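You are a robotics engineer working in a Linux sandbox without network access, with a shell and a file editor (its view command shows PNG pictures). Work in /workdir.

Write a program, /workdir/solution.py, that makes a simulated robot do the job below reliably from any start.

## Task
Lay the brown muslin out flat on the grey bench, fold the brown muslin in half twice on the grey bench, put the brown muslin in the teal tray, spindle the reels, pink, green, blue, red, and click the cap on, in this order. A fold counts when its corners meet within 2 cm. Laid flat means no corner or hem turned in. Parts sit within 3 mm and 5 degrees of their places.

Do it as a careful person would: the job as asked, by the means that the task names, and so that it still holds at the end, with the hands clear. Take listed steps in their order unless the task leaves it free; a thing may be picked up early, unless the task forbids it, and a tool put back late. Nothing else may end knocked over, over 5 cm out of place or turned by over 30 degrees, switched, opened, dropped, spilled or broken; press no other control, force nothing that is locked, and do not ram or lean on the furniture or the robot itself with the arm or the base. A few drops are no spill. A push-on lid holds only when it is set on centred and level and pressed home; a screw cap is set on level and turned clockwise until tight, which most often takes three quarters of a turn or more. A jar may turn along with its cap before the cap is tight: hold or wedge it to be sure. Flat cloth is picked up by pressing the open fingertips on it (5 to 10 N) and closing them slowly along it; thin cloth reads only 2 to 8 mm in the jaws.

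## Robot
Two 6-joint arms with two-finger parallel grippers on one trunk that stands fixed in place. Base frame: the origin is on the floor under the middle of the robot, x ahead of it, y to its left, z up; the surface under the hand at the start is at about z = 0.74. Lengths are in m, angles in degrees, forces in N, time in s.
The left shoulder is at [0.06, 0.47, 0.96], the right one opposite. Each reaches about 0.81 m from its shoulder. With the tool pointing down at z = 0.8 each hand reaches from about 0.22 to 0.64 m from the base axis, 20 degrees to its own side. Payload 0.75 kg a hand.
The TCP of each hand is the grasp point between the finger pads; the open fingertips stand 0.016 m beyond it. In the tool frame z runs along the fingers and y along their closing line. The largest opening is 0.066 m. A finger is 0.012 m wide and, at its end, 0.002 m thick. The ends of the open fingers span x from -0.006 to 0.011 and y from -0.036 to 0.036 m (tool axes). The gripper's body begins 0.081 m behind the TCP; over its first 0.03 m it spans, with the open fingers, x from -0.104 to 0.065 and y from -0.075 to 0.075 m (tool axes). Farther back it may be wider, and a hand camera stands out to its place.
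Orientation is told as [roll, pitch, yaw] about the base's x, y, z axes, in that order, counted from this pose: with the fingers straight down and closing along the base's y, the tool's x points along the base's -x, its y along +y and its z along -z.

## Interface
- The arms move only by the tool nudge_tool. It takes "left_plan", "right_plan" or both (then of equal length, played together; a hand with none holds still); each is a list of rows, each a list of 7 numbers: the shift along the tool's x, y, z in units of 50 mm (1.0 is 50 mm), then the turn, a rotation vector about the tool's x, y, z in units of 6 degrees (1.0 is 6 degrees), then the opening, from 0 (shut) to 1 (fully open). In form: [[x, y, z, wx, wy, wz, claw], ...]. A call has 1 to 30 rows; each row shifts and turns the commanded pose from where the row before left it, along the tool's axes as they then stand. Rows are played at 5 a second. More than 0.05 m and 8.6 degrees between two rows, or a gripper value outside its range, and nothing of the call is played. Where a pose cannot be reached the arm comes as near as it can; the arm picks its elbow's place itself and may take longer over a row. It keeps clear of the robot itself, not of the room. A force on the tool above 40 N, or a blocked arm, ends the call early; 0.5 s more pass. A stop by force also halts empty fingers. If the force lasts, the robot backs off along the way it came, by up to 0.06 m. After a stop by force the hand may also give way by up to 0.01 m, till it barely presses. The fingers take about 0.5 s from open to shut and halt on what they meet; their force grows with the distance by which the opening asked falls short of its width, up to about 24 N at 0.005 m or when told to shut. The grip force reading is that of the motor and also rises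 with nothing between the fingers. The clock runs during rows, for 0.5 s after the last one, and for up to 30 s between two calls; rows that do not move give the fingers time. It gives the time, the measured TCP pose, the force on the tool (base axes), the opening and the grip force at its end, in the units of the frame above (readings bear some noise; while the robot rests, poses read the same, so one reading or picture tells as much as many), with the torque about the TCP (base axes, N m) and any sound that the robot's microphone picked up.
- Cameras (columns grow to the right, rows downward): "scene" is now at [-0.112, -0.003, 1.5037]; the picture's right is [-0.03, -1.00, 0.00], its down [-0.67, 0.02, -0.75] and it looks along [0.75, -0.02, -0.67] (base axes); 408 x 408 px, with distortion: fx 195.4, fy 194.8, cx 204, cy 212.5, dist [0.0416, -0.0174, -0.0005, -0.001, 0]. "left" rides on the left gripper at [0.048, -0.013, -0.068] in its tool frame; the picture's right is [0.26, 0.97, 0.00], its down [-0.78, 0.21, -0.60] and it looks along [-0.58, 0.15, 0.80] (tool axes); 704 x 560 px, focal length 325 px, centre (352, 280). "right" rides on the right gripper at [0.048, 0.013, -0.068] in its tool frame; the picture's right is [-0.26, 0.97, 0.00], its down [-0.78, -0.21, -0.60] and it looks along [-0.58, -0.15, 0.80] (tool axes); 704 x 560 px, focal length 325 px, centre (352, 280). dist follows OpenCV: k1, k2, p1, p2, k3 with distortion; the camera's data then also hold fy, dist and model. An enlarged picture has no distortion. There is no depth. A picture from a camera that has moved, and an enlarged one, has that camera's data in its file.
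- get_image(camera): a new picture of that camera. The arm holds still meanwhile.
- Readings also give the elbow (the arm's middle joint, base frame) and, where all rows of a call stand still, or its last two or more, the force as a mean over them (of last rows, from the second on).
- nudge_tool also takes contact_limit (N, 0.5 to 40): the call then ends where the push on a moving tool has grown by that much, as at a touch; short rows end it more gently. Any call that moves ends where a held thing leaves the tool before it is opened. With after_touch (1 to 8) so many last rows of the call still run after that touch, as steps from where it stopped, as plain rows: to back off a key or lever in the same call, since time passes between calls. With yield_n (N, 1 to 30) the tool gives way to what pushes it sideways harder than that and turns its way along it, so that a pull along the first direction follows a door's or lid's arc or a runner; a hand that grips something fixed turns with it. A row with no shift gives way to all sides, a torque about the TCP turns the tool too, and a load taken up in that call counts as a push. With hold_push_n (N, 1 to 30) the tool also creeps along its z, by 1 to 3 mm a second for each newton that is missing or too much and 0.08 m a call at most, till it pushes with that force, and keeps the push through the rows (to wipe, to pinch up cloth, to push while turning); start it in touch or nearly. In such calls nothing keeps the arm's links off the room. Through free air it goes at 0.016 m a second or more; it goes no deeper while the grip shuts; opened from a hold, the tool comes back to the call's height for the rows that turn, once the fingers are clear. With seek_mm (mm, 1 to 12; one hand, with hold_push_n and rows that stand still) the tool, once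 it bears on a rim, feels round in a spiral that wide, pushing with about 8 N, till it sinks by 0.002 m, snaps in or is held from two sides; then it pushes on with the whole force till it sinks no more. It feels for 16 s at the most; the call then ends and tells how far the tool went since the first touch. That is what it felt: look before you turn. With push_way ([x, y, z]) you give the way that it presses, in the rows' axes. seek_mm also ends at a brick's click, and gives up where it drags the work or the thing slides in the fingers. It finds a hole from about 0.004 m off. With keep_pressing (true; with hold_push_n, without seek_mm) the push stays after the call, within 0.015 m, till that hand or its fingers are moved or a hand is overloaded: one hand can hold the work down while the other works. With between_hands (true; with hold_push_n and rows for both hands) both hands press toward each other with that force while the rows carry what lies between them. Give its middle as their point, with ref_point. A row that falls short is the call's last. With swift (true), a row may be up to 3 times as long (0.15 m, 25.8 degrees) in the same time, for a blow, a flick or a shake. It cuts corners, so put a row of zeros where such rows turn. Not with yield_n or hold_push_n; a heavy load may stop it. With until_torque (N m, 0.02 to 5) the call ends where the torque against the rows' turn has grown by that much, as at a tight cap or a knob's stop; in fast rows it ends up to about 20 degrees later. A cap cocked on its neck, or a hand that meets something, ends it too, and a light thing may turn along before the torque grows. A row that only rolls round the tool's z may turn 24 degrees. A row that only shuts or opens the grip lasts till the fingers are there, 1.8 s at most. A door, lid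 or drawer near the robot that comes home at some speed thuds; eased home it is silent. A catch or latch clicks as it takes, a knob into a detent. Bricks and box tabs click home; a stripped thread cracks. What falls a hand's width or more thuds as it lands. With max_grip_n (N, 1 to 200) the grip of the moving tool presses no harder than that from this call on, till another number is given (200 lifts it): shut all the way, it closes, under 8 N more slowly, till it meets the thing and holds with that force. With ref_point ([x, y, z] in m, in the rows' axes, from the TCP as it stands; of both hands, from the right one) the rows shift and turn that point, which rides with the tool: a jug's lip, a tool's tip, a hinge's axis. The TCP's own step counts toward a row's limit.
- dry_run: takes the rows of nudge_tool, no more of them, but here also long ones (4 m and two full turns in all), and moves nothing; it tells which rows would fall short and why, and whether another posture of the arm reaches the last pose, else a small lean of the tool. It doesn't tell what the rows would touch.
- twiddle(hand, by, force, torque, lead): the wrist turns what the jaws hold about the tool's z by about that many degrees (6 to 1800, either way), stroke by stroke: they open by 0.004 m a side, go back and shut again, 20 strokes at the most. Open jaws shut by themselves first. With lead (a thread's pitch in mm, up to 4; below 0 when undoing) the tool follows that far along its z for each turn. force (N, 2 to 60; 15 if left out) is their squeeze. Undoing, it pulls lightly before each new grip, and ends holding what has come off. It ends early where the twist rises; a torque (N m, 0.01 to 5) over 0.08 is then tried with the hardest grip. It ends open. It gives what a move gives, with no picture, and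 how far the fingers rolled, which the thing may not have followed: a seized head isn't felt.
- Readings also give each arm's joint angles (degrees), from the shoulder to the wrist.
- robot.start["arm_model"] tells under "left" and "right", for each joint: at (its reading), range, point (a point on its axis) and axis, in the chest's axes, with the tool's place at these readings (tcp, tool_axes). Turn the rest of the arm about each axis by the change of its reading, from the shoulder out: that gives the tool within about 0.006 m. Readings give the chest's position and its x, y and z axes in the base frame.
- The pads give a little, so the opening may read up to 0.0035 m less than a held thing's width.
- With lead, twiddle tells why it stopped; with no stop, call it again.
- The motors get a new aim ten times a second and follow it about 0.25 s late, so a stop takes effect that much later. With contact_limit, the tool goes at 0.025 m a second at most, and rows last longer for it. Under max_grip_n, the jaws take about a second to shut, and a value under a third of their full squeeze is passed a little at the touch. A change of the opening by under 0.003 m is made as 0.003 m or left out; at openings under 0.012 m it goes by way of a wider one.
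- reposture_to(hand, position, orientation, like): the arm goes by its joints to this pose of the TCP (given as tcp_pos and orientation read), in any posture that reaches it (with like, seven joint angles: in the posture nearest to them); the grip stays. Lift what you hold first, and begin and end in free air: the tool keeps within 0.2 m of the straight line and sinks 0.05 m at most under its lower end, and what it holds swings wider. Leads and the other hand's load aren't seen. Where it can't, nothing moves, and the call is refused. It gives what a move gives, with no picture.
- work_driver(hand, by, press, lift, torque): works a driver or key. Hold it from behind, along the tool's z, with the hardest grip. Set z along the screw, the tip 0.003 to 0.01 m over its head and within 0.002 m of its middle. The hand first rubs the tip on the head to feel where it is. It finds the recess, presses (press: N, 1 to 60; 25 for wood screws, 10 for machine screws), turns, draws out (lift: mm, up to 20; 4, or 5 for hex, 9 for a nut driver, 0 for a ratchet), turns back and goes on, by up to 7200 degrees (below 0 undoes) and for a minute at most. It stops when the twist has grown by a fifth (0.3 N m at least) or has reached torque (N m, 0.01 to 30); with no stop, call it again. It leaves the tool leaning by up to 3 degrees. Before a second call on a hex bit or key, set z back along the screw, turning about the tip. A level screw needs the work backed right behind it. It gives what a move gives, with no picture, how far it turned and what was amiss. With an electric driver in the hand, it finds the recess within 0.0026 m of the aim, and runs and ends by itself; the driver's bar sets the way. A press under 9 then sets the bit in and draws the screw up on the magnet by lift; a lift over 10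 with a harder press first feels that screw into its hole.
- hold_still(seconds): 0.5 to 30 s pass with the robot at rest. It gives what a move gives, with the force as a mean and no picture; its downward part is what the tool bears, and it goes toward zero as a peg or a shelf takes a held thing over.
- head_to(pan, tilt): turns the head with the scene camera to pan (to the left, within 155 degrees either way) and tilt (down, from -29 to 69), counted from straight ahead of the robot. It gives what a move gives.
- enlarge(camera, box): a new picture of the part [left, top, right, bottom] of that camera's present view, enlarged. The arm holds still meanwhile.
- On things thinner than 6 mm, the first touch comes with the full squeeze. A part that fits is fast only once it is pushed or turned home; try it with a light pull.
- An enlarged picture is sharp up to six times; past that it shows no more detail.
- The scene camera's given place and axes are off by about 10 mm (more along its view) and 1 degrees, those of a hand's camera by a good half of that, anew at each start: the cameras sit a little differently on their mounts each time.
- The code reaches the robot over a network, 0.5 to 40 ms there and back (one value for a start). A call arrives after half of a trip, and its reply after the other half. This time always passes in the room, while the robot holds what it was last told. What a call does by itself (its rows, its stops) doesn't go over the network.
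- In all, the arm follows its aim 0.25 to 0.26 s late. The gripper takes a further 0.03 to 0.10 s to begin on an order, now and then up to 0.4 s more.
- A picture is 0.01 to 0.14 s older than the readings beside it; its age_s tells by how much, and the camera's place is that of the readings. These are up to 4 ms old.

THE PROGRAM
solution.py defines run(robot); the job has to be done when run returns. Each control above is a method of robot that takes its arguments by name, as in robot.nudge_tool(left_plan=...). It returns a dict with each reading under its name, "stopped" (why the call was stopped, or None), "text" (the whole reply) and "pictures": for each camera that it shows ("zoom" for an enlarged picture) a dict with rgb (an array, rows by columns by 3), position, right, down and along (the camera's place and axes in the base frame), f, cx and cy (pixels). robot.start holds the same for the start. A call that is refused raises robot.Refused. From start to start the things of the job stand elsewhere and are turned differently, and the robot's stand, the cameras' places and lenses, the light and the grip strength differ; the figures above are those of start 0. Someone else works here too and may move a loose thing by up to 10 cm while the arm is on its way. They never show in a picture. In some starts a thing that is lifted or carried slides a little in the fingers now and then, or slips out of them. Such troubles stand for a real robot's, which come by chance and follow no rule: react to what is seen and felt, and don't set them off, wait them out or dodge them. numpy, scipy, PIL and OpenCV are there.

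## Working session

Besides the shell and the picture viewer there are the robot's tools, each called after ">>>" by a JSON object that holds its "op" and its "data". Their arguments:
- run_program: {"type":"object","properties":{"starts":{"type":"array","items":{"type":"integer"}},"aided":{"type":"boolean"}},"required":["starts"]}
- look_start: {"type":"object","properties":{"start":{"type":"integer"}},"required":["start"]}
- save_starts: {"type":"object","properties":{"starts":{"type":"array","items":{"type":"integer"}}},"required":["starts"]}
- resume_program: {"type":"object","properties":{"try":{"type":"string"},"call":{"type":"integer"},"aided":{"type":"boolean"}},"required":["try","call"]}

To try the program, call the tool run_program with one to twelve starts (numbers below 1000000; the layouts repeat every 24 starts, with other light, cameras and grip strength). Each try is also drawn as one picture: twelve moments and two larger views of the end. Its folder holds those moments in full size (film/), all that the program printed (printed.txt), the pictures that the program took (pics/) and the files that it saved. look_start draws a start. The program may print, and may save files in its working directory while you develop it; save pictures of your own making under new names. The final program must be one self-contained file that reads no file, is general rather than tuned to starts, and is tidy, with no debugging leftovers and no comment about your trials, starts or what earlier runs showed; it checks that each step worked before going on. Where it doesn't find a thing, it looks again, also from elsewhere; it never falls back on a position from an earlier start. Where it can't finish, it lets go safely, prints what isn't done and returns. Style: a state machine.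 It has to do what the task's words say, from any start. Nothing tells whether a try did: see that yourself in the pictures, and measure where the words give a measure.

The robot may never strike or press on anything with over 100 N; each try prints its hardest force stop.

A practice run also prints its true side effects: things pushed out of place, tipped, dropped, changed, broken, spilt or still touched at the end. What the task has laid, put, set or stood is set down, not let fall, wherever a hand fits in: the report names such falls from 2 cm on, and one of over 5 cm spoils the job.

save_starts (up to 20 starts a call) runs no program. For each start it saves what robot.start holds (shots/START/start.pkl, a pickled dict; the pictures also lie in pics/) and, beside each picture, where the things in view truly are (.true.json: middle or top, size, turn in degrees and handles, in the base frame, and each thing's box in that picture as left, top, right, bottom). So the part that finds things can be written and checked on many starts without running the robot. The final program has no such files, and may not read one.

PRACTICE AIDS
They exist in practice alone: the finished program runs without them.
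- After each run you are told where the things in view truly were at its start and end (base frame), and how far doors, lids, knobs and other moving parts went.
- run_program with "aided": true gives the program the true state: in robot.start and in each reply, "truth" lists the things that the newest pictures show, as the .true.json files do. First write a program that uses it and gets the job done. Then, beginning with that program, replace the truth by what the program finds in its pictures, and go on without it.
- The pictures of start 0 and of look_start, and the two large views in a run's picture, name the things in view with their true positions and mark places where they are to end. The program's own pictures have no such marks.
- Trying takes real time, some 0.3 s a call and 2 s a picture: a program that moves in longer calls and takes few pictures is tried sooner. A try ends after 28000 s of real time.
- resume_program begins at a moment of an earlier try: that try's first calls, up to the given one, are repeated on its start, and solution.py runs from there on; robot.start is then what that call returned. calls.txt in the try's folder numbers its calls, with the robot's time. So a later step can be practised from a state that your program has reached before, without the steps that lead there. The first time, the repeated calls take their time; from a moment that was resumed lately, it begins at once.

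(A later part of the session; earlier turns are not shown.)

```bash
cd /workdir; cat src/h_spindle.py
```

```text
# ---------------------------------------------------------------- the spindle

PAD = np.array([0.003, 0.0, 0.009])     # middle of the part of the fingers that grips, tool frame
ABOVE_ROD = BOARD_Z + SPINDLE_HEIGHT + 0.026
CLICK_FORCE = 26.0
SETTING_LEANS = (-33.0, 40.0)           # how far the hand can lean back and forward when it sets a part down
Pick = namedtuple("Pick", "place axes opening")


def resting_lean(name, upright_lean):
    """For a part that stands upright in a hand of that lean: how it can be set down nearest to upright.

    Gives the quarter turns that it then is from upright, the hand's lean, and the rest that the part tips by itself."""
    options = []
    for quarters in (0, 1, -1, 2):
        wanted = wrap(upright_lean + 90 * quarters)
        lean = np.clip(wanted, *SETTING_LEANS)
        options.append((abs(wanted - lean) > 28, abs(quarters) % (4 if name == "cap" else 2), abs(wanted - lean), lean))
    _, quarters, rest, lean = min(options)
    return quarters, lean, rest


def upright_lean(axis_in_hand):
    return heading([-axis_in_hand[2], -axis_in_hand[0]])


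class Spindle:
    """Threading the reels on the spindle and clicking its cap on, with the right hand."""

    def __init__(self, rig, board, front, foot, places):
        self.rig, self.arm, self.board, self.front = rig, rig.arms["right"], board, front
        self.tip = at_height(foot, BOARD_Z + SPINDLE_HEIGHT)
        self.places = places        # where the loose parts were last seen
        self.threaded = []
        self.in_hand = None         # name and lie in the tool frame

    # -- the room for the hand

    def seat(self, reels):
        """The height of the top of the foot with so many reels on it."""
        return self.tip[2] - SPINDLE_HEIGHT + SPINDLE_FOOT_HEIGHT + reels * REEL_HEIGHT

    def posts(self, but=None):
        posts = [(*self.tip[:2], ROD_RADIUS, self.tip[2]), (*self.tip[:2], SPINDLE_FOOT_RADIUS, self.seat(0))]
        posts += [(*self.tip[:2], PARTS[name].radius, self.seat(k + 1)) for k, name in enumerate(self.threaded)]
        return posts + [(*place[:2], PARTS[name].radius + 0.002, place[2] + PARTS[name].height / 2 + 0.004)
                        for name, place in self.places.items() if name != but]

    def floor(self, points):
        """The height of the board or the bench under the points."""
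        local = (np.asarray(points)[..., :2] - self.board[:2]) @ np.array([toward(self.board[2]), perp(toward(self.board[2]))]).T
        return np.where(np.all(np.abs(local) < BOARD_SIZE / 2 + 0.002, -1), BOARD_Z, BENCH_Z)

    def lift_needed(self, pose, opening):
        """How far the hand has to rise from that pose to be clear of the board and the bench."""
        fingers, body = (pose[0] + points @ pose[1].T for points in hand_points("right", opening))
        return max(0.0, np.max(self.floor(fingers) + 0.002 - fingers[:, 2]), np.max(self.floor(body) + 0.008 - body[:, 2]))

    def go(self, pose, **options):
        """Travel above the rod's height; the wrist unwinds first where the short way round would pass its stop."""
        here, now = self.rig.pose("right")
        wound = [wrap(yaw_of(axes) - self.arm.heading_to(place)) for place, axes in ((here, now), pose)]
        if abs(wound[0] - wound[1]) > 130:
            middle = (here + pose[0]) / 2
            travel(self.rig, {"right": reachable_pose(self.rig, "right", at_height(middle, max(middle[2], ABOVE_ROD)),
                                                      pointing(self.arm.heading_to(middle)))}, ABOVE_ROD, **options)
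        travel(self.rig, {"right": pose}, ABOVE_ROD, **options)

    # -- looking

    def look_at(self, point, slant, far, turns):
        """A picture of the point from that far, at that slant to the fingers."""
        ahead = self.arm.heading_to(point)
        local = self.arm.mount[0] * (1, 0, 1) + far * np.array([-np.sin(np.radians(slant)), 0.0, np.cos(np.radians(slant))])
        for lean, turned in itertools.product((0, 12, 24, 36, -12), turns):
            axes = pointing(ahead + turned, lean, ahead)
            pose = point - axes @ local, axes
            if self.arm.spare(*pose) > 1 and clearance("right", pose, FULL_OPENING, self.posts()) > 0.012:
                self.go(pose, opening={"right": FULL_OPENING}, step=0.045)
                return self.look()
        raise Trouble("the hand cannot look there")

    def look(self):
        view = self.rig.look("right")
        save(f'r{self.rig.ncall:03d}', view)  #D
        return view

    def guess(self, view, name, near):
        """The patches in that view that may be the loose part."""
        hidden = np.zeros(view.rgb.shape[:2], np.uint8)
        if name == "cap" and view.depth(self.tip) > 0.02:
            rod = Part("brown", 0.0, 0.0, ((self.seat(len(self.threaded)) - self.tip[2], 0.006), (0.003, 0.006)), ())
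            hidden = filled(hidden, view.project(silhouette(view, rod, Lie(self.tip, UP))[0]))
        return [find for find in guess_part(view, PARTS[name], near, hidden) if find[1][0] > self.front - 0.015]

    def note_others(self, view, name):
        for other in self.places.keys() - {name, "cap"}:
            for _, spot in self.guess(view, other, self.places[other])[:1]:
                if norm(spot - self.places[other]) > 0.03:
                    self.places[other] = spot

    def locate(self, name):
        """How the loose part lies. It is sought where it was, and then all round the board."""
        last = self.places.get(name, at_height(self.board, BOARD_Z + 0.01))
        lookouts = [np.array([self.front + x, self.board[1] + y, last[2]]) for x in (0.06, 0.2, 0.34) for y in (-0.18, 0.0, 0.18)]
        tried = []
        for lookout in [last] * (name in self.places) + sorted(lookouts, key=lambda lookout: norm(lookout - last)):
            with contextlib.suppress(Trouble):
                view = self.look_at(lookout, 12, 0.21, (0, 45, -45, 90, -90))
                for _, spot in self.guess(view, name, last)[:3]:
                    if all(norm(spot - other) > 0.025 for other in tried):
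                        tried.append(spot)
                        lie = self.measure(name, spot, view if norm(spot - lookout) < 0.03 else None)
                        if lie:
                            self.places[name] = lie.centre
                            return lie
        raise Trouble(f"the {name} part is not in sight")

    def measure(self, name, spot, first):
        """The lie of the part that seems to be at that spot, by two pictures; None if it is not that part."""
        first = first or self.look_at(spot, 12, 0.21, (0, 45, -45, 90, -90))
        self.note_others(first, name)
        best, enough = None, 0.55
        for _, spot in self.guess(first, name, spot)[:1]:
            for turns in ((50, 90, 20), (-50, -90, -20)):
                views = [first, self.look_at(spot, 40, 0.26, turns)]
                finds = [self.guess(view, name, spot)[:1] for view in views]
                centre, miss = triangulate(views, [find[0][0] for find in finds]) if all(finds) else (None, 1.0)
                if miss < 0.008 and BENCH_Z < centre[2] < BENCH_Z + 0.06 and norm((centre - self.tip)[:2]) > 0.012:
                    lie, agreement = find_lie(views, PARTS[name], centre)
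                    if agreement > enough:
                        best, enough = (lie, views), agreement
                if enough > 0.82:
                    break
        return best and (self.orient_cap(*best) if name == "cap" else best[0])

    def orient_cap(self, lie, views):
        """The cap's axis is to point from its hole to its top."""
        cap = PARTS["cap"]
        if abs(lie.axis[2]) < 0.7:
            along = wrap(heading(lie.axis) - self.arm.heading_to(lie.centre), 180)
            other = (along - 180 * np.sign(along),) * (abs(along) > 50)
            views = views + [self.look_at(lie.centre, 45, 0.25, (along, *other, 0.6 * along, 0))]
        view = max(views, key=lambda view: abs(facing(view, lie, 1e-6)))
        sense = np.sign(facing(view, lie, 1e-6)) * (-1 if shows_hole(view, cap, lie) else 1)
        return fit_part(views, cap, Lie(lie.centre, sense * lie.axis), LOOSE, reaches=(0.002,))[0]

    def look_at_tip(self, back=0.0):
        return [self.look_at(self.tip, slant, far + back, (0,)) for slant, far in ((42, 0.16), (14, 0.125))]

    def see_tip(self):
        """Measure where the rod ends, from farther off if it is not where it was; gives the pictures."""
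        for _ in range(2):
            views = self.look_at_tip()
            guess = guess_tip(views, self.tip, 0.04)
            if guess is not None:
                lie, agreement = fit_part(views, ROD_END, Lie(guess, UP), UPRIGHT, reaches=(0.002,))
                log('   tip', f3(lie.centre, 4), f3(agreement, 2))  #D
                if agreement > 0.5:
                    self.tip = lie.centre
                    return views
            guess = guess_tip(self.look_at_tip(0.06), self.tip, 0.13)
            self.tip = self.tip if guess is None else guess
        raise Trouble("the end of the spindle is not in sight")

    def see_in_hand(self):
        """Measure how the part sits in the jaws, where it may have slid or swung."""
        (name, held), (place, axes), view = self.in_hand, self.rig.pose("right"), self.look()
        fits = []
        for slid, swung in itertools.product((0.0, 0.005, -0.005), (0.0, 0.3, -0.3)):
            guess = Lie(place + axes @ (held.centre + slid * UP), axes @ turn([0.0, swung, 0.0]) @ held.axis)
            fits.append(fit_part([view], PARTS[name], guess, GRIPPED, axes, (0.3 * PARTS[name].radius, 0.0025)))
            if fits[-1][1] > 0.88:
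                break
        lie, agreement = max(fits, key=lambda fit: fit[1])
        log('   in hand', f3(axes.T @ (lie.centre - place) * 1000, 1), f3(axes.T @ lie.axis), f3(agreement, 2), len(fits), 'was', f3(held.centre * 1000, 1))  #D
        if agreement < 0.6:
            raise Trouble(f"the {name} part does not sit well in the jaws")
        self.in_hand = name, Lie(axes.T @ (lie.centre - place), axes.T @ lie.axis)

    def top_reel(self, views, count):
        """The middle of the uppermost of so many reels on the spindle, or None if it does not lie there."""
        part = PARTS[list(REEL_RADIUS)[count - 1]]
        place = Lie(at_height(self.tip, self.seat(count) - REEL_HEIGHT / 2), UP)
        ring = circles_of(place, [(REEL_HEIGHT / 2, 0.016)], 16)[0]
        if not all(sample(part_mask(view, part), view.project(ring)[:, None]).mean() > 0.6 for view in views):
            return None
        lie, agreement = fit_part(views, part, place, LOOSE)
        log('   threaded', count, f3((lie.centre - place.centre) * 1000, 1), f3(angle_between(lie.axis, UP), 1), f3(agreement, 2))  #D
        return lie.centre if norm(lie.centre - place.centre) < 0.006 else None

    def cap_gap(self):
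        """How far the cap stands above its seat on the rod, or None if it is not on the rod."""
        views, cap, count = self.look_at_tip(), PARTS["cap"], len(self.threaded)
        fits = [fit_part(views, cap, Lie(self.tip + rise * UP, UP), LOOSE, reaches=(0.004, 0.002))[0] for rise in (0.0, 0.007)]
        match, centre = max(((overlap(views, cap, lie), lie.centre) for lie in fits), key=lambda fit: fit[0])
        log('   cap', f3((centre - self.tip) * 1000, 1), f3(match, 2))  #D
        if match < 0.75 or norm((centre - self.tip)[:2]) > 0.009:
            return None
        self.tip = at_height(centre, self.tip[2])
        reel = self.top_reel(views, count)
        return centre[2] - self.tip[2] - (0.0 if reel is None else reel[2] + REEL_HEIGHT / 2 - self.seat(count))

    # -- picking up and setting down

    @staticmethod
    def pick_at(name, lie, axes):
        """The hand round the part, its pads a little below the top of a standing reel, else at the middle."""
        part, standing = PARTS[name], abs(lie.axis[2]) > 0.7
        up = lie.axis * np.sign(lie.axis[2]) if standing else UP
        axes = turn_onto(UP, up) @ axes
        place = lie.centre + up * (0.0045 if standing and name != "cap" else 0.0005) - axes @ PAD
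        return Pick(place, axes, min(2 * part.radius + 0.012, FULL_OPENING))

    def plan_pick(self, name, lie):
        """The best grip on the part, and whether it can go on the spindle as it then sits in the jaws."""
        ahead, standing = self.arm.heading_to(lie.centre), abs(lie.axis[2]) > 0.7
        turns = [(turned, 0) for turned in range(-120, 121, 15)] if standing else [
            (wrap(heading(lie.axis) + way + askew - ahead), askew) for way in (0, 180) for askew in (0, 18, -18)]
        options = []
        for (turned, askew), lean, roll in itertools.product(turns, (-30, -20, -10, 0, 10, 20, 30, 38), (0, 10, -10, 20, -20)):
            pick = self.pick_at(name, lie, pointing(ahead + turned, lean) @ turn([np.radians(roll), 0.0, 0.0]))
            upright = upright_lean(pick.axes.T @ lie.axis * (1 if name == "cap" or lie.axis[2] > 0 else -1))
            quarters, _, rest = resting_lean(name, upright)
            ready = -2 < upright < 5 and roll == 0 if name == "cap" else -2 < upright < 32
            strain = abs(turned) / 90 + abs(askew) / 6 + abs(roll) / (2 if standing else 5) + abs(lean) / 15
            options.append((strain + (not ready) * (8 + 8 * quarters + rest / 8), ready, pick))
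        best = None
        for cost, ready, pick in sorted(options, key=lambda option: option[0]):
            if best and cost > best[0]:
                break
            rise = self.lift_needed(pick[:2], pick.opening)
            poses = [(pick.place + rise * UP + back, pick.axes) for back in (0.0, -0.03 * pick.axes[:, 2], 0.05 * UP)]
            if rise < 0.005 and all(self.arm.spare(*pose) > 1 for pose in poses):
                room = min(clearance("right", pose, pick.opening, self.posts(name)) for pose in poses)
                cost += 600 * rise + 400 * max(0.012 - room, 0.0)
                if room > 0.002 and (best is None or cost < best[0]):
                    best = cost, pick._replace(place=poses[0][0]), ready
        if best is None:
            raise Trouble(f"the {name} part is out of reach")
        return best[1:]

    def holds(self, name):
        return abs(self.rig.opening("right") - 2 * PARTS[name].radius + 0.001) < 0.004

    def lower(self, place, axes):
        """Come down to a pose where something may touch. The hand homes in just above it, so that it does not press."""
        return (self.rig.move({"right": (place + 0.005 * UP, axes)}, within=0.002, step=0.01)
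                or self.rig.move({"right": (place, axes)}, step=0.005))

    def pick_up(self, name):
        """Find the part and lift it; tells whether it can go on the spindle as it sits in the jaws."""
        rig, lie = self.rig, self.locate(name)
        pick, ready = self.plan_pick(name, lie)
        log('  pick', name, 'yaw', round(yaw_of(pick.axes)), 'lean', round(lean_of(pick.axes)), ready)  #D
        above = -(PARTS[name].radius * (abs(lie.axis[2]) < 0.7) + 0.026) * pick.axes[:, 2]
        self.go((pick.place + above, pick.axes), opening={"right": pick.opening})
        seen, agreement = fit_part([self.look()], PARTS[name], lie, np.r_[0.002, 0.002, 0.001, np.radians([1.5] * 3)],
                                   reaches=(0.005, 0.002))
        log('   hover', f3((seen.centre - lie.centre) * 1000, 1), f3(agreement, 2))  #D
        if agreement < 0.6:
            raise Trouble(f"the {name} part is no longer where it was seen")
        place = pick.place + seen.centre - lie.centre
        stopped = rig.move({"right": (place + 0.75 * above, pick.axes)}, within=0.0015) or self.lower(place, pick.axes)
        if stopped or norm(rig.pose("right")[0] - place) > 0.006:
            raise Trouble(f"the fingers did not get round the {name} part")
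        rig.set_jaws({"right": 0.0}, rows=3)
        log('   gripped', st(rig, 'right'))  #D
        if not self.holds(name):
            raise Trouble(f"the fingers missed the {name} part")
        place, axes = rig.pose("right")
        sense = 1 if name == "cap" or seen.axis[2] > 0 else -1
        self.in_hand = name, Lie(axes.T @ (seen.centre - place) * (1, 0, 1), unit(axes.T @ seen.axis * (sense, 0, sense)))
        self.carry([(place + 0.045 * UP, axes)], step=0.015)
        return ready

    def check_hold(self, stopped):
        name = self.in_hand[0]
        if not self.holds(name):
            raise Trouble(f"the {name} part slipped out of the fingers")
        if stopped:
            raise Trouble(f"the hand was stopped with the {name} part")

    def carry(self, route, **options):
        self.check_hold(self.rig.follow({"right": route}, **options))

    def let_go(self, rise):
        """Open the jaws and draw the hand up."""
        rig, (name, _) = self.rig, self.in_hand
        self.in_hand = None
        rig.set_jaws({"right": min(2 * PARTS[name].radius + 0.016, FULL_OPENING)}, rows=2)
        place, axes = rig.pose("right")
        rig.move({"right": (place + rise * UP, axes)}, step=0.02)

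    def set_down(self):
        """Set the part down on a free place, turned as far toward upright as the hand can."""
        rig, (name, held) = self.rig, self.in_hand
        part, lean = PARTS[name], resting_lean(name, upright_lean(held.axis))[1]
        others = [self.tip] + [place for other, place in self.places.items() if other != name]
        spots = [np.array([self.front + x, self.board[1] + y]) for x, y in ((0.12, 0.15), (0.12, 0.19), (0.12, 0.0), (0.18, -0.16))]
        spot = max(spots, key=lambda spot: min(0.14, *(norm(spot - other[:2]) for other in others)))
        options = []
        for turned in (-90, 90):
            axes = pointing(self.arm.heading_to(spot) + turned, lean)
            lowest = circles_of(Lie(np.zeros(3), axes @ held.axis), part.rims, 24)[0][:, 2].min()
            place = at_height(spot, self.floor(spot) - lowest) - axes @ held.centre
            place = place + UP * self.lift_needed((place, axes), 2 * part.radius + 0.016)
            room = clearance("right", (place, axes), 2 * part.radius + 0.016, self.posts(name))
            options.append((min(room, 0.01) - abs(wrap(yaw_of(axes) - yaw_of(rig.pose("right")[1]))) / 1e5, place, axes))
        _, place, axes = max(options, key=lambda option: option[0])
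        self.go((place + 0.03 * UP, axes))
        self.check_hold(self.lower(place, axes))
        log('   set down', name, 'lean', round(lean), st(rig, 'right'))  #D
        self.places[name] = at_height(spot, self.floor(spot) + part.height / 2)
        self.let_go(0.05)

    def put_away(self):
        """After trouble: draw the part off the rod if it is on it, and set it down."""
        try:
            if self.in_hand and self.holds(self.in_hand[0]):
                if self.off_axis() < 0.02:
                    self.back_off()
                self.set_down()
        finally:
            self.in_hand = None

    # -- putting parts on the spindle

    def pose_on_axis(self, bottom):
        """The hand's pose with the part upright over the spindle and its lower end at that height."""
        name, held = self.in_hand
        axes = pointing(self.arm.heading_to(self.tip))
        axes = turn_onto(axes @ held.axis, UP) @ axes
        return at_height(self.tip, bottom + PARTS[name].height / 2) - axes @ held.centre, axes

    def bottom(self):
        """The middle of the lower end of the part in the hand."""
        (name, held), (place, axes) = self.in_hand, self.rig.pose("right")
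        return place + axes @ (held.centre - held.axis * PARTS[name].height / 2)

    def off_axis(self):
        return norm((self.bottom() - self.tip)[:2])

    def is_on_rod(self):
        return self.bottom()[2] < self.tip[2] - 0.004 and self.off_axis() < PARTS[self.in_hand[0]].radius / 2

    def approach(self):
        """Carry the part up beside the rod's end, and then over it."""
        (here, now), (place, axes) = self.rig.pose("right"), self.pose_on_axis(self.tip[2] + 0.016)
        away = (here - place)[:2]
        beside = at_height(place[:2] + min(norm(away), 0.1) * unit(away), place[2])
        self.carry([reachable_pose(self.rig, "right", beside + now @ FINGERTIP, pointing(yaw_of(now))), (place, axes)])

    def centre_over_tip(self):
        """Hold the part just above the rod, and a little short of it, since the arm creeps outward as it presses."""
        self.see_in_hand()
        name, (place, axes) = self.in_hand[0], self.pose_on_axis(self.tip[2] + 0.005)
        if self.arm.spare(place, axes) < -2 or lean_of(axes) > (15 if name == "cap" else 40):
            raise Trouble(f"the {name} part has swung round in the jaws")
        short = at_height((0.0014 if name == "cap" else 0.0005) * toward(self.arm.heading_to(self.tip)), 0.0)
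        for _ in range(8):
            self.carry([(place - short, axes)], step=0.008)
            if norm((self.bottom() + short - self.tip)[:2]) < 0.0008:
                break
        log('   over', f3((self.bottom() - self.tip) * 1000, 1), f3(self.arm.spare(place, axes), 0))  #D

    def feel_in(self, force):
        """Press down, feeling round for the rod's end, and on with that force until the part sinks no more."""
        rig = self.rig
        rig.set_jaws({"right": 0.0}, rows=4, seek_mm=4, **pushing_down(rig, "right", force))
        rig.aim["right"], rig.lead["right"] = read_pose(rig.reading, "right"), np.zeros(6)
        log('   felt', f3((self.bottom() - self.tip) * 1000, 1), st(rig, 'right'), [l for l in rig.reading['text'].splitlines() if not l.startswith(('left', 'right', 'chest', 'head', 'time'))])  #D
        self.check_hold(None)

    def back_off(self):
        place, axes = self.rig.pose("right")
        self.carry([(place + UP * max(self.tip[2] + 0.016 - self.bottom()[2], 0.0), axes)], step=0.012)

    def thread(self):
        """Lower the reel in the hand down the rod until it rests on those before it."""
        self.approach()
        for _ in range(3):
            self.centre_over_tip()
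            self.carry([self.pose_on_axis(self.tip[2] - 0.008)], step=0.004)
            log('   entered', f3((self.bottom() - self.tip) * 1000, 1), st(self.rig, 'right'))  #D
            if not self.is_on_rod() or self.rig.force("right")[2] > 7:
                self.feel_in(6)
            if self.is_on_rod():
                break
            self.back_off()
        else:
            raise Trouble("the reel does not go on the rod")
        seat = self.seat(len(self.threaded))
        if self.bottom()[2] > seat + 0.006:
            self.check_hold(self.lower(*self.pose_on_axis(seat + 0.001)))
        log('   seated', f3((self.bottom() - at_height(self.tip, seat)) * 1000, 1), st(self.rig, 'right'))  #D
        self.let_go(self.tip[2] + 0.015 - self.rig.tip("right")[2])

    def click_on(self):
        """Press the cap in the hand on the rod's end. It is let go only once the picture shows it there."""
        self.approach()
        for _ in range(3):
            self.centre_over_tip()
            self.feel_in(CLICK_FORCE)
            self.see_in_hand()
            log('   cap bottom', f3((self.bottom() - self.tip) * 1000, 1))  #D
            if self.is_on_rod():
                self.let_go(0.04)
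                return
            self.back_off()
        raise Trouble("the cap does not go on the rod")

    def press_cap(self, gap):
        """Press the cap home with the shut fingertips."""
        rig = self.rig
        place, axes = reachable_pose(rig, "right", self.tip + UP * (gap + CAP_HEIGHT / 2 + 0.003), pointing(self.arm.heading_to(self.tip)))
        self.go((place + 0.02 * UP, axes), opening={"right": 0.0})
        self.lower(place, axes)
        rig.set_jaws({"right": 0.0}, rows=12, **pushing_down(rig, "right", CLICK_FORCE))
        log('   pressed', st(rig, 'right'))  #D
        rig.aim["right"], rig.lead["right"] = read_pose(rig.reading, "right"), np.zeros(6)
        rig.move({"right": (place + 0.03 * UP, axes)}, step=0.015)
```

```bash
cd /workdir; cat src/b_rig.py src/e_handling.py; cat dev/debug.py dev/run0.py
```

```text
# ---------------------------------------------------------------- moving and looking

class Rig:
    """The robot, spoken to in true base-frame poses."""

    def __init__(self, robot):
        self.robot = robot
        self.reading = dict(robot.start)
        self.arms = {h: Arm(h, robot.start) for h in HANDS}
        self.aim = {h: read_pose(self.reading, h) for h in HANDS}
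        self.lead = {h: np.zeros(6) for h in HANDS}
        self.jaws = {h: self.opening(h) for h in HANDS}
        self.scene_error = np.zeros(6)
        self.scene = None
        self.grey = {}

    def call(self, control, **arguments):
        try:
            reply = getattr(self.robot, control)(**arguments)
        except self.robot.Refused as refusal:
            self.aim = {h: read_pose(self.reading, h) for h in HANDS}
            raise Trouble(f"{control} was refused: {refusal}") from refusal
        self.reading.update(reply)
        return reply

    def pose(self, hand):
        return self.arms[hand].true_pose(*read_pose(self.reading, hand))

    def tip(self, hand):
        place, axes = self.pose(hand)
        return place + axes @ FINGERTIP

    def opening(self, hand):
        return self.reading[hand + "_opening"]

    def force(self, hand):
        return np.array(self.reading[hand + "_contact_force"], float)

    def aimed_pose(self, hand):
        return self.arms[hand].true_pose(*self.aim[hand])

    def rows_along(self, hand, path):
        """Rows for a path, with every joint's command leading by its dead band in the way that it turns."""
        arm, rows = self.arms[hand], []
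        sent = arm.turned(self.aim[hand], self.lead[hand])
        for place, axes, opening in path:
            last, aim = self.aim[hand], arm.pose_to_read(place, axes)
            room = 1 - max(norm(aim[0] - last[0]) / 0.05, norm(rotvec_of(last[1].T @ aim[1])) / 0.15)
            band = arm.dead_band(place)
            swing = np.clip(8 * arm.turns_between(last, aim), -2.5 * room * band, 2.5 * room * band)
            self.aim[hand], self.jaws[hand] = aim, opening
            self.lead[hand] = np.clip(self.lead[hand] + swing, -band, band)
            (place, axes), sent = sent, arm.turned(aim, self.lead[hand])
            rows.append([float(x) for x in (*(axes.T @ (sent[0] - place) / 0.05), *(np.degrees(rotvec_of(axes.T @ sent[1])) / 6),
                                            np.clip(opening / FULL_OPENING, 0, 1))])
        return rows

    def anchor(self, hand):
        """Count the next rows from where the hand has got to, so that what it fell short by is made up for."""
        arm, here = self.arms[hand], read_pose(self.reading, hand)
        band = arm.dead_band(here[0])
        self.lead[hand] = np.clip(self.lead[hand] + arm.turns_between(here, self.aim[hand]), -band, band)
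        self.aim[hand] = here

    def play(self, paths, pressing=False, **options):
        """Play equally long lists of (place, axes, opening); tells why the motion was stopped, if it was."""
        plans = {hand + "_plan": self.rows_along(hand, path) for hand, path in paths.items()}
        stopped = None
        for first in range(0, len(next(iter(plans.values()))), 30):
            stopped = self.call("nudge_tool", **{key: plan[first:first + 30] for key, plan in plans.items()}, **options)["stopped"]
            if stopped:
                break
        if stopped or not pressing:
            for hand in paths:
                self.anchor(hand)
        return stopped

    def follow(self, routes, step=0.035, opening=None, **options):
        """Move each hand through its list of (place, axes) waypoints, the hands in step with each other."""
        routes = {h: [self.aimed_pose(h)] + list(route) for h, route in routes.items()}
        legs = [max(max(norm(r[i + 1][0] - r[i][0]) / step, norm(rotvec_of(r[i][1].T @ r[i + 1][1])) / 0.1, 0.05)
                    for r in routes.values()) for i in range(len(next(iter(routes.values()))) - 1)]
        count = int(np.ceil(sum(legs)))
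        pace = np.r_[0.5, np.ones(count - 1), 0.5] if count > 1 else np.ones(1)
        progress = np.interp(np.cumsum(pace) / pace.sum() * sum(legs), np.r_[0, np.cumsum(legs)], range(len(legs) + 1))
        paths = {}
        for hand, route in routes.items():
            width = (opening or {}).get(hand, self.jaws[hand])
            paths[hand] = []
            for t in progress:
                i = min(int(t), len(legs) - 1)
                (p0, a0), (p1, a1) = route[i], route[i + 1]
                place, axes = p0 + (t - i) * (p1 - p0), a0 @ turn((t - i) * rotvec_of(a0.T @ a1))
                paths[hand].append((place, axes, width))
        return self.play(paths, **options)

    def move(self, goals, within=None, **options):
        """Move each hand straight to its (place, axes)."""
        return self.follow({h: [goal] for h, goal in goals.items()}, **options) or self.correct(goals, within)

    def correct(self, goals, within):
        """Make up for what is left of a motion, until the fingertips are within that distance of their goals."""
        for _ in range(4 if within else 0):
            off = {h: [(p, a)] for h, (p, a) in goals.items() if norm(self.tip(h) - p - a @ FINGERTIP) > within}
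            stopped = self.follow(off) if off else None
            if stopped or not off:
                return stopped
        return None

    def set_jaws(self, openings, rows=1, **options):
        """Open or shut the jaws in so many rows, while the hands stand still."""
        plans = {hand + "_plan": [[0.0] * 6 + [float(np.clip(w / FULL_OPENING, 0, 1))]
                                  for w in np.linspace(self.jaws[hand], width, rows + 1)[1:]]
                 for hand, width in openings.items()}
        self.jaws.update(openings)
        return self.call("nudge_tool", **plans, **options)["stopped"]

    def placed(self, camera, picture):
        """The picture as a View from where its camera truly is."""
        view = View(picture)
        view.grey = self.grey.get(camera)
        if camera == "scene":
            return view.moved(view.place + self.scene_error[:3], turn(self.scene_error[3:]) @ view.axes)
        place, axes = self.pose(camera)
        offset, mount = self.arms[camera].camera_mount()
        return view.moved(place + axes @ offset, axes @ mount)

    def look(self, hand):
        return self.placed(hand, self.call("get_image", camera=hand)["pictures"][hand])

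    def enlarge(self, camera, whole, points, margin=0.0):
        """An enlarged picture of the part of the whole view that holds the points."""
        uv = whole.project(points).reshape(-1, 2)
        pad = margin * whole.focal[0] / float(np.min(whole.depth(points)))
        half = np.clip(np.max((np.ptp(uv, axis=0) / 2 + pad) / whole.size), 1 / 12, 0.5) * whole.size
        middle = np.clip((uv.min(0) + uv.max(0)) / 2, half, whole.size - half)
        box = [float(x) for x in np.r_[middle - half, middle + half]]
        return self.placed(camera, self.call("enlarge", camera=camera, box=box)["pictures"]["zoom"])

    def scene_view(self, points, margin=0.0):
        return self.enlarge("scene", self.scene, points, margin)


# ---------------------------------------------------------------- moves that several steps share

PARKED = {"left": (np.array([0.31, 0.50, 1.04]), pointing(0)), "right": (np.array([0.36, -0.42, 1.02]), pointing(0))}


def reachable_pose(rig, hand, tip, axes):
    """The pose with the fingertips at tip, leaned from these axes as far as the arm needs, its body clear of the bench."""
    leaned = rig.arms[hand].leaned_to_reach(np.asarray(tip, float), axes)
    if leaned is None:
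        raise Trouble(f"the {hand} hand cannot reach {np.round(tip, 2)}")
    place, _ = tip_pose(tip, leaned)
    return place + UP * max(0.008 - clearance(hand, (place, leaned), 0.0, ()), 0.0), leaned


def travel(rig, goals, height, **options):
    """Go up to that height, across, and down to the goals."""
    routes = {}
    for hand, (place, axes) in goals.items():
        here, now = rig.pose(hand)
        routes[hand] = [reachable_pose(rig, hand, at_height(p + a @ FINGERTIP, max(height, (p + a @ FINGERTIP)[2])), a)
                        for p, a in ((here, now), (place, axes))] + [(place, axes)]
    stopped = rig.follow(routes, **options)
    if stopped or any(norm(rig.pose(hand)[0] - place) > 0.025 for hand, (place, _) in goals.items()):
        raise Trouble(f"a hand did not get to its goal ({stopped or 'fell short'})")


def park(rig, hands=HANDS):
    away = [h for h in hands if norm(rig.pose(h)[0] - PARKED[h][0]) > 0.03]
    if away:
        travel(rig, {h: PARKED[h] for h in away}, 0.93, step=0.045)


def withdraw(rig):
    """Open and park both hands, by way of their joints if there is no straight way."""
    rig.set_jaws({h: np.clip(rig.opening(h) + 0.014, 0.03, FULL_OPENING) for h in HANDS})
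    for hand in HANDS:
        try:
            park(rig, [hand])
        except Trouble:
            place, axes = rig.pose(hand)
            rig.move({hand: (at_height(place, max(place[2], 0.98)), axes)})
            rig.call("reposture_to", hand=hand, position=[float(x) for x in PARKED[hand][0]], orientation=[0.0, 0.0, 0.0])
            rig.aim[hand], rig.lead[hand] = read_pose(rig.reading, hand), np.zeros(6)


def pushing_down(rig, hand, force):
    return {"hold_push_n": force, "push_way": [float(x) for x in -rig.pose(hand)[1][2]]}


def slide_tray(rig, tray, goals):
    """Take the tray by its left wall and slide it through the goals (x, y, yaw)."""
    def grip(pose, z):
        outward = perp(toward(pose[2]))
        return tip_pose(at_height(pose[:2] + outward * (TRAY_SIZE / 2 - 0.003), z), pointing(pose[2]))

    low = BENCH_Z + 0.017
    travel(rig, {"left": grip(tray, low + 0.035)}, 0.88, opening={"left": 0.028})
    rig.move({"left": grip(tray, low + 0.03)}, within=0.002)
    stopped = rig.move({"left": grip(tray, low)}, step=0.015)
    rig.set_jaws({"left": 0.0}, rows=2)
    log('  tray gripped', st(rig, 'left'))  #D
    held = not stopped and 0.002 < rig.opening("left") < 0.009
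    if held:
        rig.follow({"left": [grip(goal, low) for goal in goals]}, step=0.018)
        rig.move({"left": grip(goals[-1], low)}, step=0.015)
    rig.set_jaws({"left": 0.022})
    place, axes = rig.pose("left")
    rig.move({"left": (place + 0.06 * UP, axes)})
    park(rig)
    if not held:
        raise Trouble("the fingers missed the tray's wall")
import time, pickle, traceback, os
_LOG=[None]
def log(*a):
    if _LOG[0] is None: _LOG[0]=open('log.txt','a')
    print(*a,file=_LOG[0],flush=True)
def f3(v,n=3): return np.round(np.asarray(v,float),n).tolist()
TRUTH={}
_call=Rig.call
def _logged(self,control,**k):
    r=_call(self,control,**k); self.ncall=getattr(self,'ncall',0)+1
    for t in r.get('truth') or []: TRUTH[t['name']]=t
    if r.get('stopped'): log('   STOP',self.ncall,r['stopped'][:150])
    return r
Rig.call=_logged
def st(rig,h): return f"[{rig.ncall} t{rig.reading['time_s']}] {h} tip{f3(rig.tip(h),4)} lean{angle_between(rig.pose(h)[1][:,2],-UP):.0f} F{f3(rig.force(h),1)} w{rig.opening(h)}"
import glob as _glob, copy as _copy
def checkpoint(job,name):
    rig=job.rig; robot=rig.robot; rig.robot=None; rig.reading.pop('pictures',None)
    f=open(f'ck_{rig.ncall:04d}_{name}.pkl','wb'); _P(f).dump((dict(job.__dict__),TRUTH)); f.close(); rig.robot=robot
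    open('ck.txt','a').write(f"{rig.ncall} {name} {rig.reading['time_s']} {' '.join(map(str,list(rig.reading['left_tcp_pos'])+list(rig.reading['right_tcp_pos'])))}\n")
    log('== checkpoint',rig.ncall,name,rig.reading['time_s'])
class _P(pickle.Pickler):
    def persistent_id(self,o):
        return o.__name__ if isinstance(o,type) and globals().get(o.__name__) is o and o.__module__==Trouble.__module__ else None
    def reducer_override(self,o):
        t=type(o)
        if isinstance(o,Exception): return str,(str(o),)
        if t.__module__==Trouble.__module__ and globals().get(t.__name__) is t and not isinstance(o,(type,tuple)):
            import copyreg; return copyreg._reconstructor,(t,object,None),o.__dict__
        return NotImplemented
class _U(pickle.Unpickler):
    def persistent_load(self,n): return globals()[n]
def restore(job,robot):
    JOB[0]=job
    s=robot.start
    if s['time_s']<1: return None
    key=np.r_[s['time_s']*0.01,s['left_tcp_pos'],s['right_tcp_pos']]; c=[]
    for f in _glob.glob('/workdir/runs/*_start'+os.getcwd().split('start')[-1].split('_')[0]+'*/ck.txt'):
        for l in open(f):
            w=l.split(); c.append((round(norm(np.array(w[2:],float)*np.r_[0.01,np.ones(6)]-key),4),-int(f.split('/')[-2][:3]),f[:-6]+f'ck_{int(w[0]):04d}_{w[1]}.pkl',w[1]))
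    d,_,f,name=min(c); log('restore',f,d)
    state,T=_U(open(f,'rb')).load(); job.__dict__.update(state); TRUTH.update(T); job.rig.robot=robot
    if d>0.003:
        rig=job.rig; rig.reading.update({k:v for k,v in s.items() if k!='pictures'})
        for h in HANDS: rig.aim[h]=read_pose(s,h); rig.jaws[h]=rig.opening(h) if rig.opening(h)>0.012 else 0.0
        rig.lead={h:np.zeros(6) for h in HANDS}; rig.ncall=500
    return name
def save(name,view):
    cv2.imwrite(name+'.png',view.rgb[...,::-1]); pickle.dump((view.__dict__,dict(TRUTH)),open(name+'.pkl','wb'))
def gauge(job,p):
    job=getattr(job,'rig',job)
    B=np.array(TRUTH['small project board']['centre']); p=np.asarray(p,float)
    return (p-B)@turn(UP*np.radians(wrap(job.board[2],180))).T+np.r_[job.board[:2],B[2]]
def tcorners(job): return gauge(job,TRUTH['brown muslin']['own_corners'])
_play=Rig.play
def _checked(self,paths,**k):
    for h,p in paths.items():
        sp=[self.arms[h].spare(a,b) for a,b,_ in p]
        pg=min(platform_gap((a,b)) for a,b,_ in p[::3]+p[-1:])
        if pg<0.003: log('   PLATFORM',h,f3(pg))
        if min(sp)<-1: log('   REACH',h,f3(min(sp),1),f3(p[int(np.argmin(sp))][0]))
    if len(paths)==2:
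        ha=min(hands_apart({'left':l[:2],'right':r[:2]}) for l,r in list(zip(paths['left'],paths['right']))[::-3])
    else:
        h=next(iter(paths)); o=self.pose(OTHER[h]); ha=min(hands_apart({h:l[:2],OTHER[h]:o}) for l in paths[h][::-3])
    if ha<0.02: log('   HANDS',f3(ha))
    return _play(self,paths,**k)
Rig.play=_checked

def snap(rig,sh):
    name=f's{rig.ncall:03d}'; save(name,sh.view)
    m=TRUTH.get('brown muslin')
    log(name,'share',f3(sh.share,2),*[f"({t.corner[0]:.3f},{t.corner[1]:.3f} a{t.angle:.0f} c{t.crooked*1000:.1f} b{t.blunt*1000:.1f})" for t in sh.corners()])
    if m: log('     true',f3(tcorners(rig)),'open',m['lies_open'],'top',m['top_z'])

def peek(rig,tag,pairs=((0,1),(3,2))):
    if not TRUTH: return
    rig.call('get_image',camera='scene'); c=tcorners(rig)
    log('  ',tag,*[f3((c[a]-c[b])*1000,0) for a,b in pairs],'low',*[f3(c[b][:2]) for a,b in pairs],'top',TRUTH['brown muslin']['top_z'])

PAIRS={-1:((0,1),(3,2)),1:((0,2),(1,2),(3,2))}; JOB=[None]
_travel=travel
def travel(rig,goals,height,**k):
    try: return _travel(rig,goals,height,**k)
    except Trouble:
        log('   TRAVEL',{h:(f3(p),round(yaw_of(a)),round(lean_of(a)),'at',f3(rig.pose(h)[0]),round(yaw_of(rig.pose(h)[1])),rig.reading[h+'_joint angles']) for h,(p,a) in goals.items()},rig.reading.get('text','')[:60]); raise
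def run(robot):
    job=Job.__new__(Job)
    if not restore(job,robot): job.__init__(robot)
    t0=job.rig.reading['time_s']
    while job.state!='done' and not STOP(job,job.rig.reading['time_s']-t0):
        try: job.step()
        except Exception: log(traceback.format_exc()); return
        checkpoint(job,job.state)
```

```bash
cd /workdir; grep -n "" runs/145_start14/log.txt | sed -n '/put_cap_on/,$p' | cut -c1-260 | head -70
```

```text
236:== checkpoint 493 put_cap_on 745.5
237:   lie [0.472, -0.1826, 0.7549] [-0.2, -0.94, 0.27] 0.88 0.87
238:  pick cap yaw 77 lean 38 False
239:   hover [-1.4, -3.6, 0.4] 0.6
240:   gripped [508 t762.9] right tip[0.47, -0.1831, 0.7529] lean38 F[-1.7, -0.9, 2.5] w0.021
241:   STOP 510 stopped in row 23 (right hand): the held thing left the tool; the commanded pose is now the measured one
242:   TRAVEL {'right': ([0.395, -0.113, 0.787], 136, 33, 'at', [0.397, -0.118, 0.784], 136, [58.6, 46.7, 0.0, 79.0, -34.9, 69.1, -56.0])} time_s: 769.6
243:left_tcp_pos: [0.3074, 0.4985, 1.0367]
244:left_or
245:TROUBLE put_cap_on a hand did not get to its goal (stopped in row 23 (right hand): the held thing left the tool; the commanded pose is now the measured one)
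246:== checkpoint 512 check_cap 777.0
247:   cap [3.6, 0.8, -2.6] 0.16
248:   tip score 0.66
249:   tip [0.5698, -0.2418, 0.8554] 0.9
250:== checkpoint 520 put_cap_on 782.8
251:   lie [0.336, -0.0261, 0.7486] [0.33, -0.9, 0.29] 0.71 0.81
252:   lie [0.337, -0.0253, 0.752] [-0.02, -0.02, 1.0] 0.94 0.86
253:  pick cap yaw 73 lean 38 False
254:   hover [-0.8, -4.6, -0.7] 0.99
255:   REACH right -1.0 [0.335, -0.033, 0.758]
256:   gripped [543 t814.0] right tip[0.3363, -0.0237, 0.7458] lean38 F[-1.7, -1.9, 1.0] w0.0206
257:   set down cap lean -33 [547 t823.3] right tip[0.404, -0.119, 0.7451] lean33 F[-1.2, -3.0, 3.6] w0.0206
258:== checkpoint 549 put_cap_on 825.5
259:   lie [0.4044, -0.1118, 0.7505] [0.71, -0.7, -0.06] 0.62 0.87
260:   lie [0.4046, -0.1124, 0.7519] [0.72, -0.69, -0.0] 0.98 0.91
261:  pick cap yaw 136 lean 38 False
262:   hover [-2.0, -1.0, -1.8] 1.0
263:   gripped [566 t858.3] right tip[0.3996, -0.1112, 0.7447] lean38 F[-0.8, -1.7, 3.2] w0.0208
264:   set down cap lean -33 [572 t868.0] right tip[0.405, -0.1207, 0.7488] lean33 F[-1.3, -3.0, 1.6] w0.0208
265:== checkpoint 574 put_cap_on 870.2
266:   lie [0.3988, -0.1099, 0.7483] [0.01, -0.04, 1.0] 0.98 0.89
267:  pick cap yaw 47 lean 3 True
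268:   hover [-0.7, -1.1, 0.3] 0.96
269:   gripped [592 t893.4] right tip[0.3998, -0.1079, 0.7454] lean3 F[-2.6, -2.5, 0.8] w0.021
270:   in hand [6.6, -0.1, 9.3] [-0.022, 0.004, -1.0] 0.94 1 was [6.7, -0.0, 11.6]
271:   over [-0.9, -0.1, 5.6] 9.0
272:   STOP 600 stopped in row 4 (right hand): it sank and bears again, or is held from two sides; the commanded pose is now the measured one
273:   felt [2.0, 0.8, -7.1] [600 t908.9] right tip[0.5749, -0.2395, 0.8512] lean1 F[3.6, 1.5, 6.0] w0.0194 ['the right tool went since the first touch: [0.0031, 0.0009, -0.0122]', 'stopped in row 4 (right hand): it sank and bears again, or is held from two si
274:   in hand [7.5, -0.1, 2.4] [-0.545, -0.021, -0.838] 1.0 1 was [6.6, -0.1, 9.3]
275:   cap bottom [-3.0, -1.3, 1.1]
276:   in hand [7.5, -0.1, 2.3] [-0.548, -0.029, -0.836] 1.0 1 was [7.5, -0.1, 2.4]
277:TROUBLE put_cap_on the cap part has swung round in the jaws
278:   set down cap lean 33 [608 t918.0] right tip[0.41, -0.1259, 0.7448] lean33 F[-1.7, -2.9, 1.4] w0.0194
279:== checkpoint 612 check_cap 924.9
280:   cap [2.4, 1.4, -2.2] 0.15
281:   tip score 0.7
282:   tip [0.5687, -0.2427, 0.8565] 0.93
283:== checkpoint 620 put_cap_on 931.0
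284:   lie [0.4072, -0.1168, 0.7456] [0.42, -0.86, 0.27] 0.69 0.83
285:   lie [0.4069, -0.116, 0.7501] [-0.08, -0.05, 1.0] 0.94 0.9
286:  pick cap yaw 46 lean 2 True
287:   hover [-0.8, -1.2, -2.4] 0.96
288:   gripped [638 t956.8] right tip[0.4079, -0.1166, 0.7427] lean2 F[-0.2, -1.0, 1.0] w0.0204
289:   in hand [5.1, -0.1, 6.9] [0.018, 0.001, -1.0] 1.0 1 was [5.3, 0.0, 9.7]
290:   over [-1.4, -1.3, 4.8] 9.0
291:   STOP 647 stopped in row 4 (right hand): it sank and bears again, or is held from two sides; the commanded pose is now the measured one
292:   felt [1.4, 1.0, -4.8] [647 t968.7] right tip[0.5715, -0.2409, 0.8521] lean1 F[0.8, 0.7, 5.0] w0.0195 ['the right tool went since the first touch: [0.0014, 0.0012, -0.0084]', 'heard: snap', 'stopped in row 4 (right hand): it sank and bears again, or is h
293:   in hand [5.8, -0.1, 5.0] [-0.031, 0.001, -1.0] 0.96 1 was [5.1, -0.1, 6.9]
294:   cap bottom [0.4, 0.5, -2.9]
295:   in hand [5.8, -0.1, 5.0] [-0.029, 0.0, -1.0] 0.96 1 was [5.8, -0.1, 5.0]
296:   over [-1.3, -0.5, 2.4] 9.0
297:   felt [1.9, 0.6, -3.7] [652 t988.9] right tip[0.573, -0.2408, 0.8516] lean5 F[6.2, 3.9, 11.1] w0.0195 ['the right tool went since the first touch: [0.0, -0.0002, -0.0003]']
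298:   in hand [5.9, -0.1, 5.2] [-0.083, 0.003, -0.997] 0.96 1 was [5.8, -0.1, 5.0]
299:   cap bottom [1.3, 0.3, -3.9]
300:   in hand [6.1, -0.1, 5.1] [-0.018, 0.002, -1.0] 1.0 1 was [5.9, -0.1, 5.2]
301:   over [-1.1, -1.5, 5.5] 9.0
302:   felt [7.8, 1.6, -2.6] [664 t1014.8] right tip[0.5791, -0.2398, 0.8528] lean3 F[0.3, -0.6, 9.7] w0.0195 ['the right tool went since the first touch: [0.0041, 0.0023, 0.0013]']
303:   in hand [5.8, -0.1, 5.1] [-0.093, 0.003, -0.996] 0.94 1 was [6.1, -0.1, 5.1]
304:   cap bottom [7.4, 1.4, -2.6]
305:TROUBLE put_cap_on the cap does not go on the rod
```

```bash
cd /workdir; grep -n "" runs/145_start12/log.txt | sed -n '/put_cap_on/,$p' | cut -c1-260 | head -40; echo; grep -n "" runs/145_start17/log.txt | sed -n '/put_cap_on/,$p' | cut -c1-260 | head -40; cat dev/pv.py dev/rv.py
```

```text
343:== checkpoint 757 put_cap_on 1123.5
344:   lie [0.3685, -0.0902, 0.7526] [-0.05, -0.08, 1.0] 0.85 0.89
345:  pick cap yaw 21 lean 27 False
346:   hover [0.3, -0.2, -0.5] 0.99
347:   gripped [770 t1142.0] right tip[0.3677, -0.0909, 0.7481] lean27 F[0.2, -0.4, 2.8] w0.0211
348:   set down cap lean 40 [778 t1154.0] right tip[0.349, -0.0691, 0.752] lean40 F[-1.4, -4.4, 2.0] w0.0211
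349:== checkpoint 780 put_cap_on 1156.2

import cv2,numpy as np,glob,sys
F=[]
for d in sys.argv[1:]:
    d,_,r=d.partition(':'); lo,hi=map(int,r.split('-')) if r else (0,9999)
    F+=sorted((f for f in glob.glob(f'runs/{d}/[ghs][0-9]*.png') if lo<=int(f.split('/')[-1][1:-4])<=hi),key=lambda f:int(f.split('/')[-1][1:-4]))
T=[]
for f in F:
    im=cv2.imread(f); im=cv2.resize(im[30:430,130:630] if im.shape[1]==704 else im,(440,352),interpolation=cv2.INTER_CUBIC); cv2.putText(im,f.split('/')[-1],(5,20),0,0.7,(0,0,255),2); T.append(im)
while len(T)%3: T.append(T[0]*0)
cv2.imwrite('view/a.png',np.vstack([np.hstack(T[i:i+3]) for i in range(0,len(T),3)]))
# hand pictures of a reel run, with the truth in the calibrated frame
exec(open('/workdir/dev/sv.py').read())
def log(*a): pass
class Run:
    def __init__(s,d):
        s.d=d; s.state,s.T0=U(open(sorted(glob.glob(d+'/ck_*.pkl'))[0],'rb')).load()
    def ld(s,n):
        D,T=pickle.load(open(f'{s.d}/r{int(n):03d}.pkl','rb')); v=View.__new__(View); v.__dict__=D; return v,T
    def g(s,p): return gauge(s.state,s.T0,p)
    def cks(s): return [(int(l.split()[0]),l.split()[1]) for l in open(s.d+'/ck.txt')]
    def has(s,n): return os.path.exists(f'{s.d}/r{int(n):03d}.pkl')
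    def tips(s):
        c=s.cks(); return [b[0] for a,b in zip(c,c[1:]) if a[1] in('check_reel','move_tray_aside') and s.has(b[0]) and s.has(b[0]-2)]
def tile(ims,n,f='/workdir/view/a.png'):
    cv2.imwrite(f,np.vstack([np.hstack((ims[i:i+n]+[np.zeros_like(ims[0])]*n)[:n]) for i in range(0,len(ims),n)]))
```

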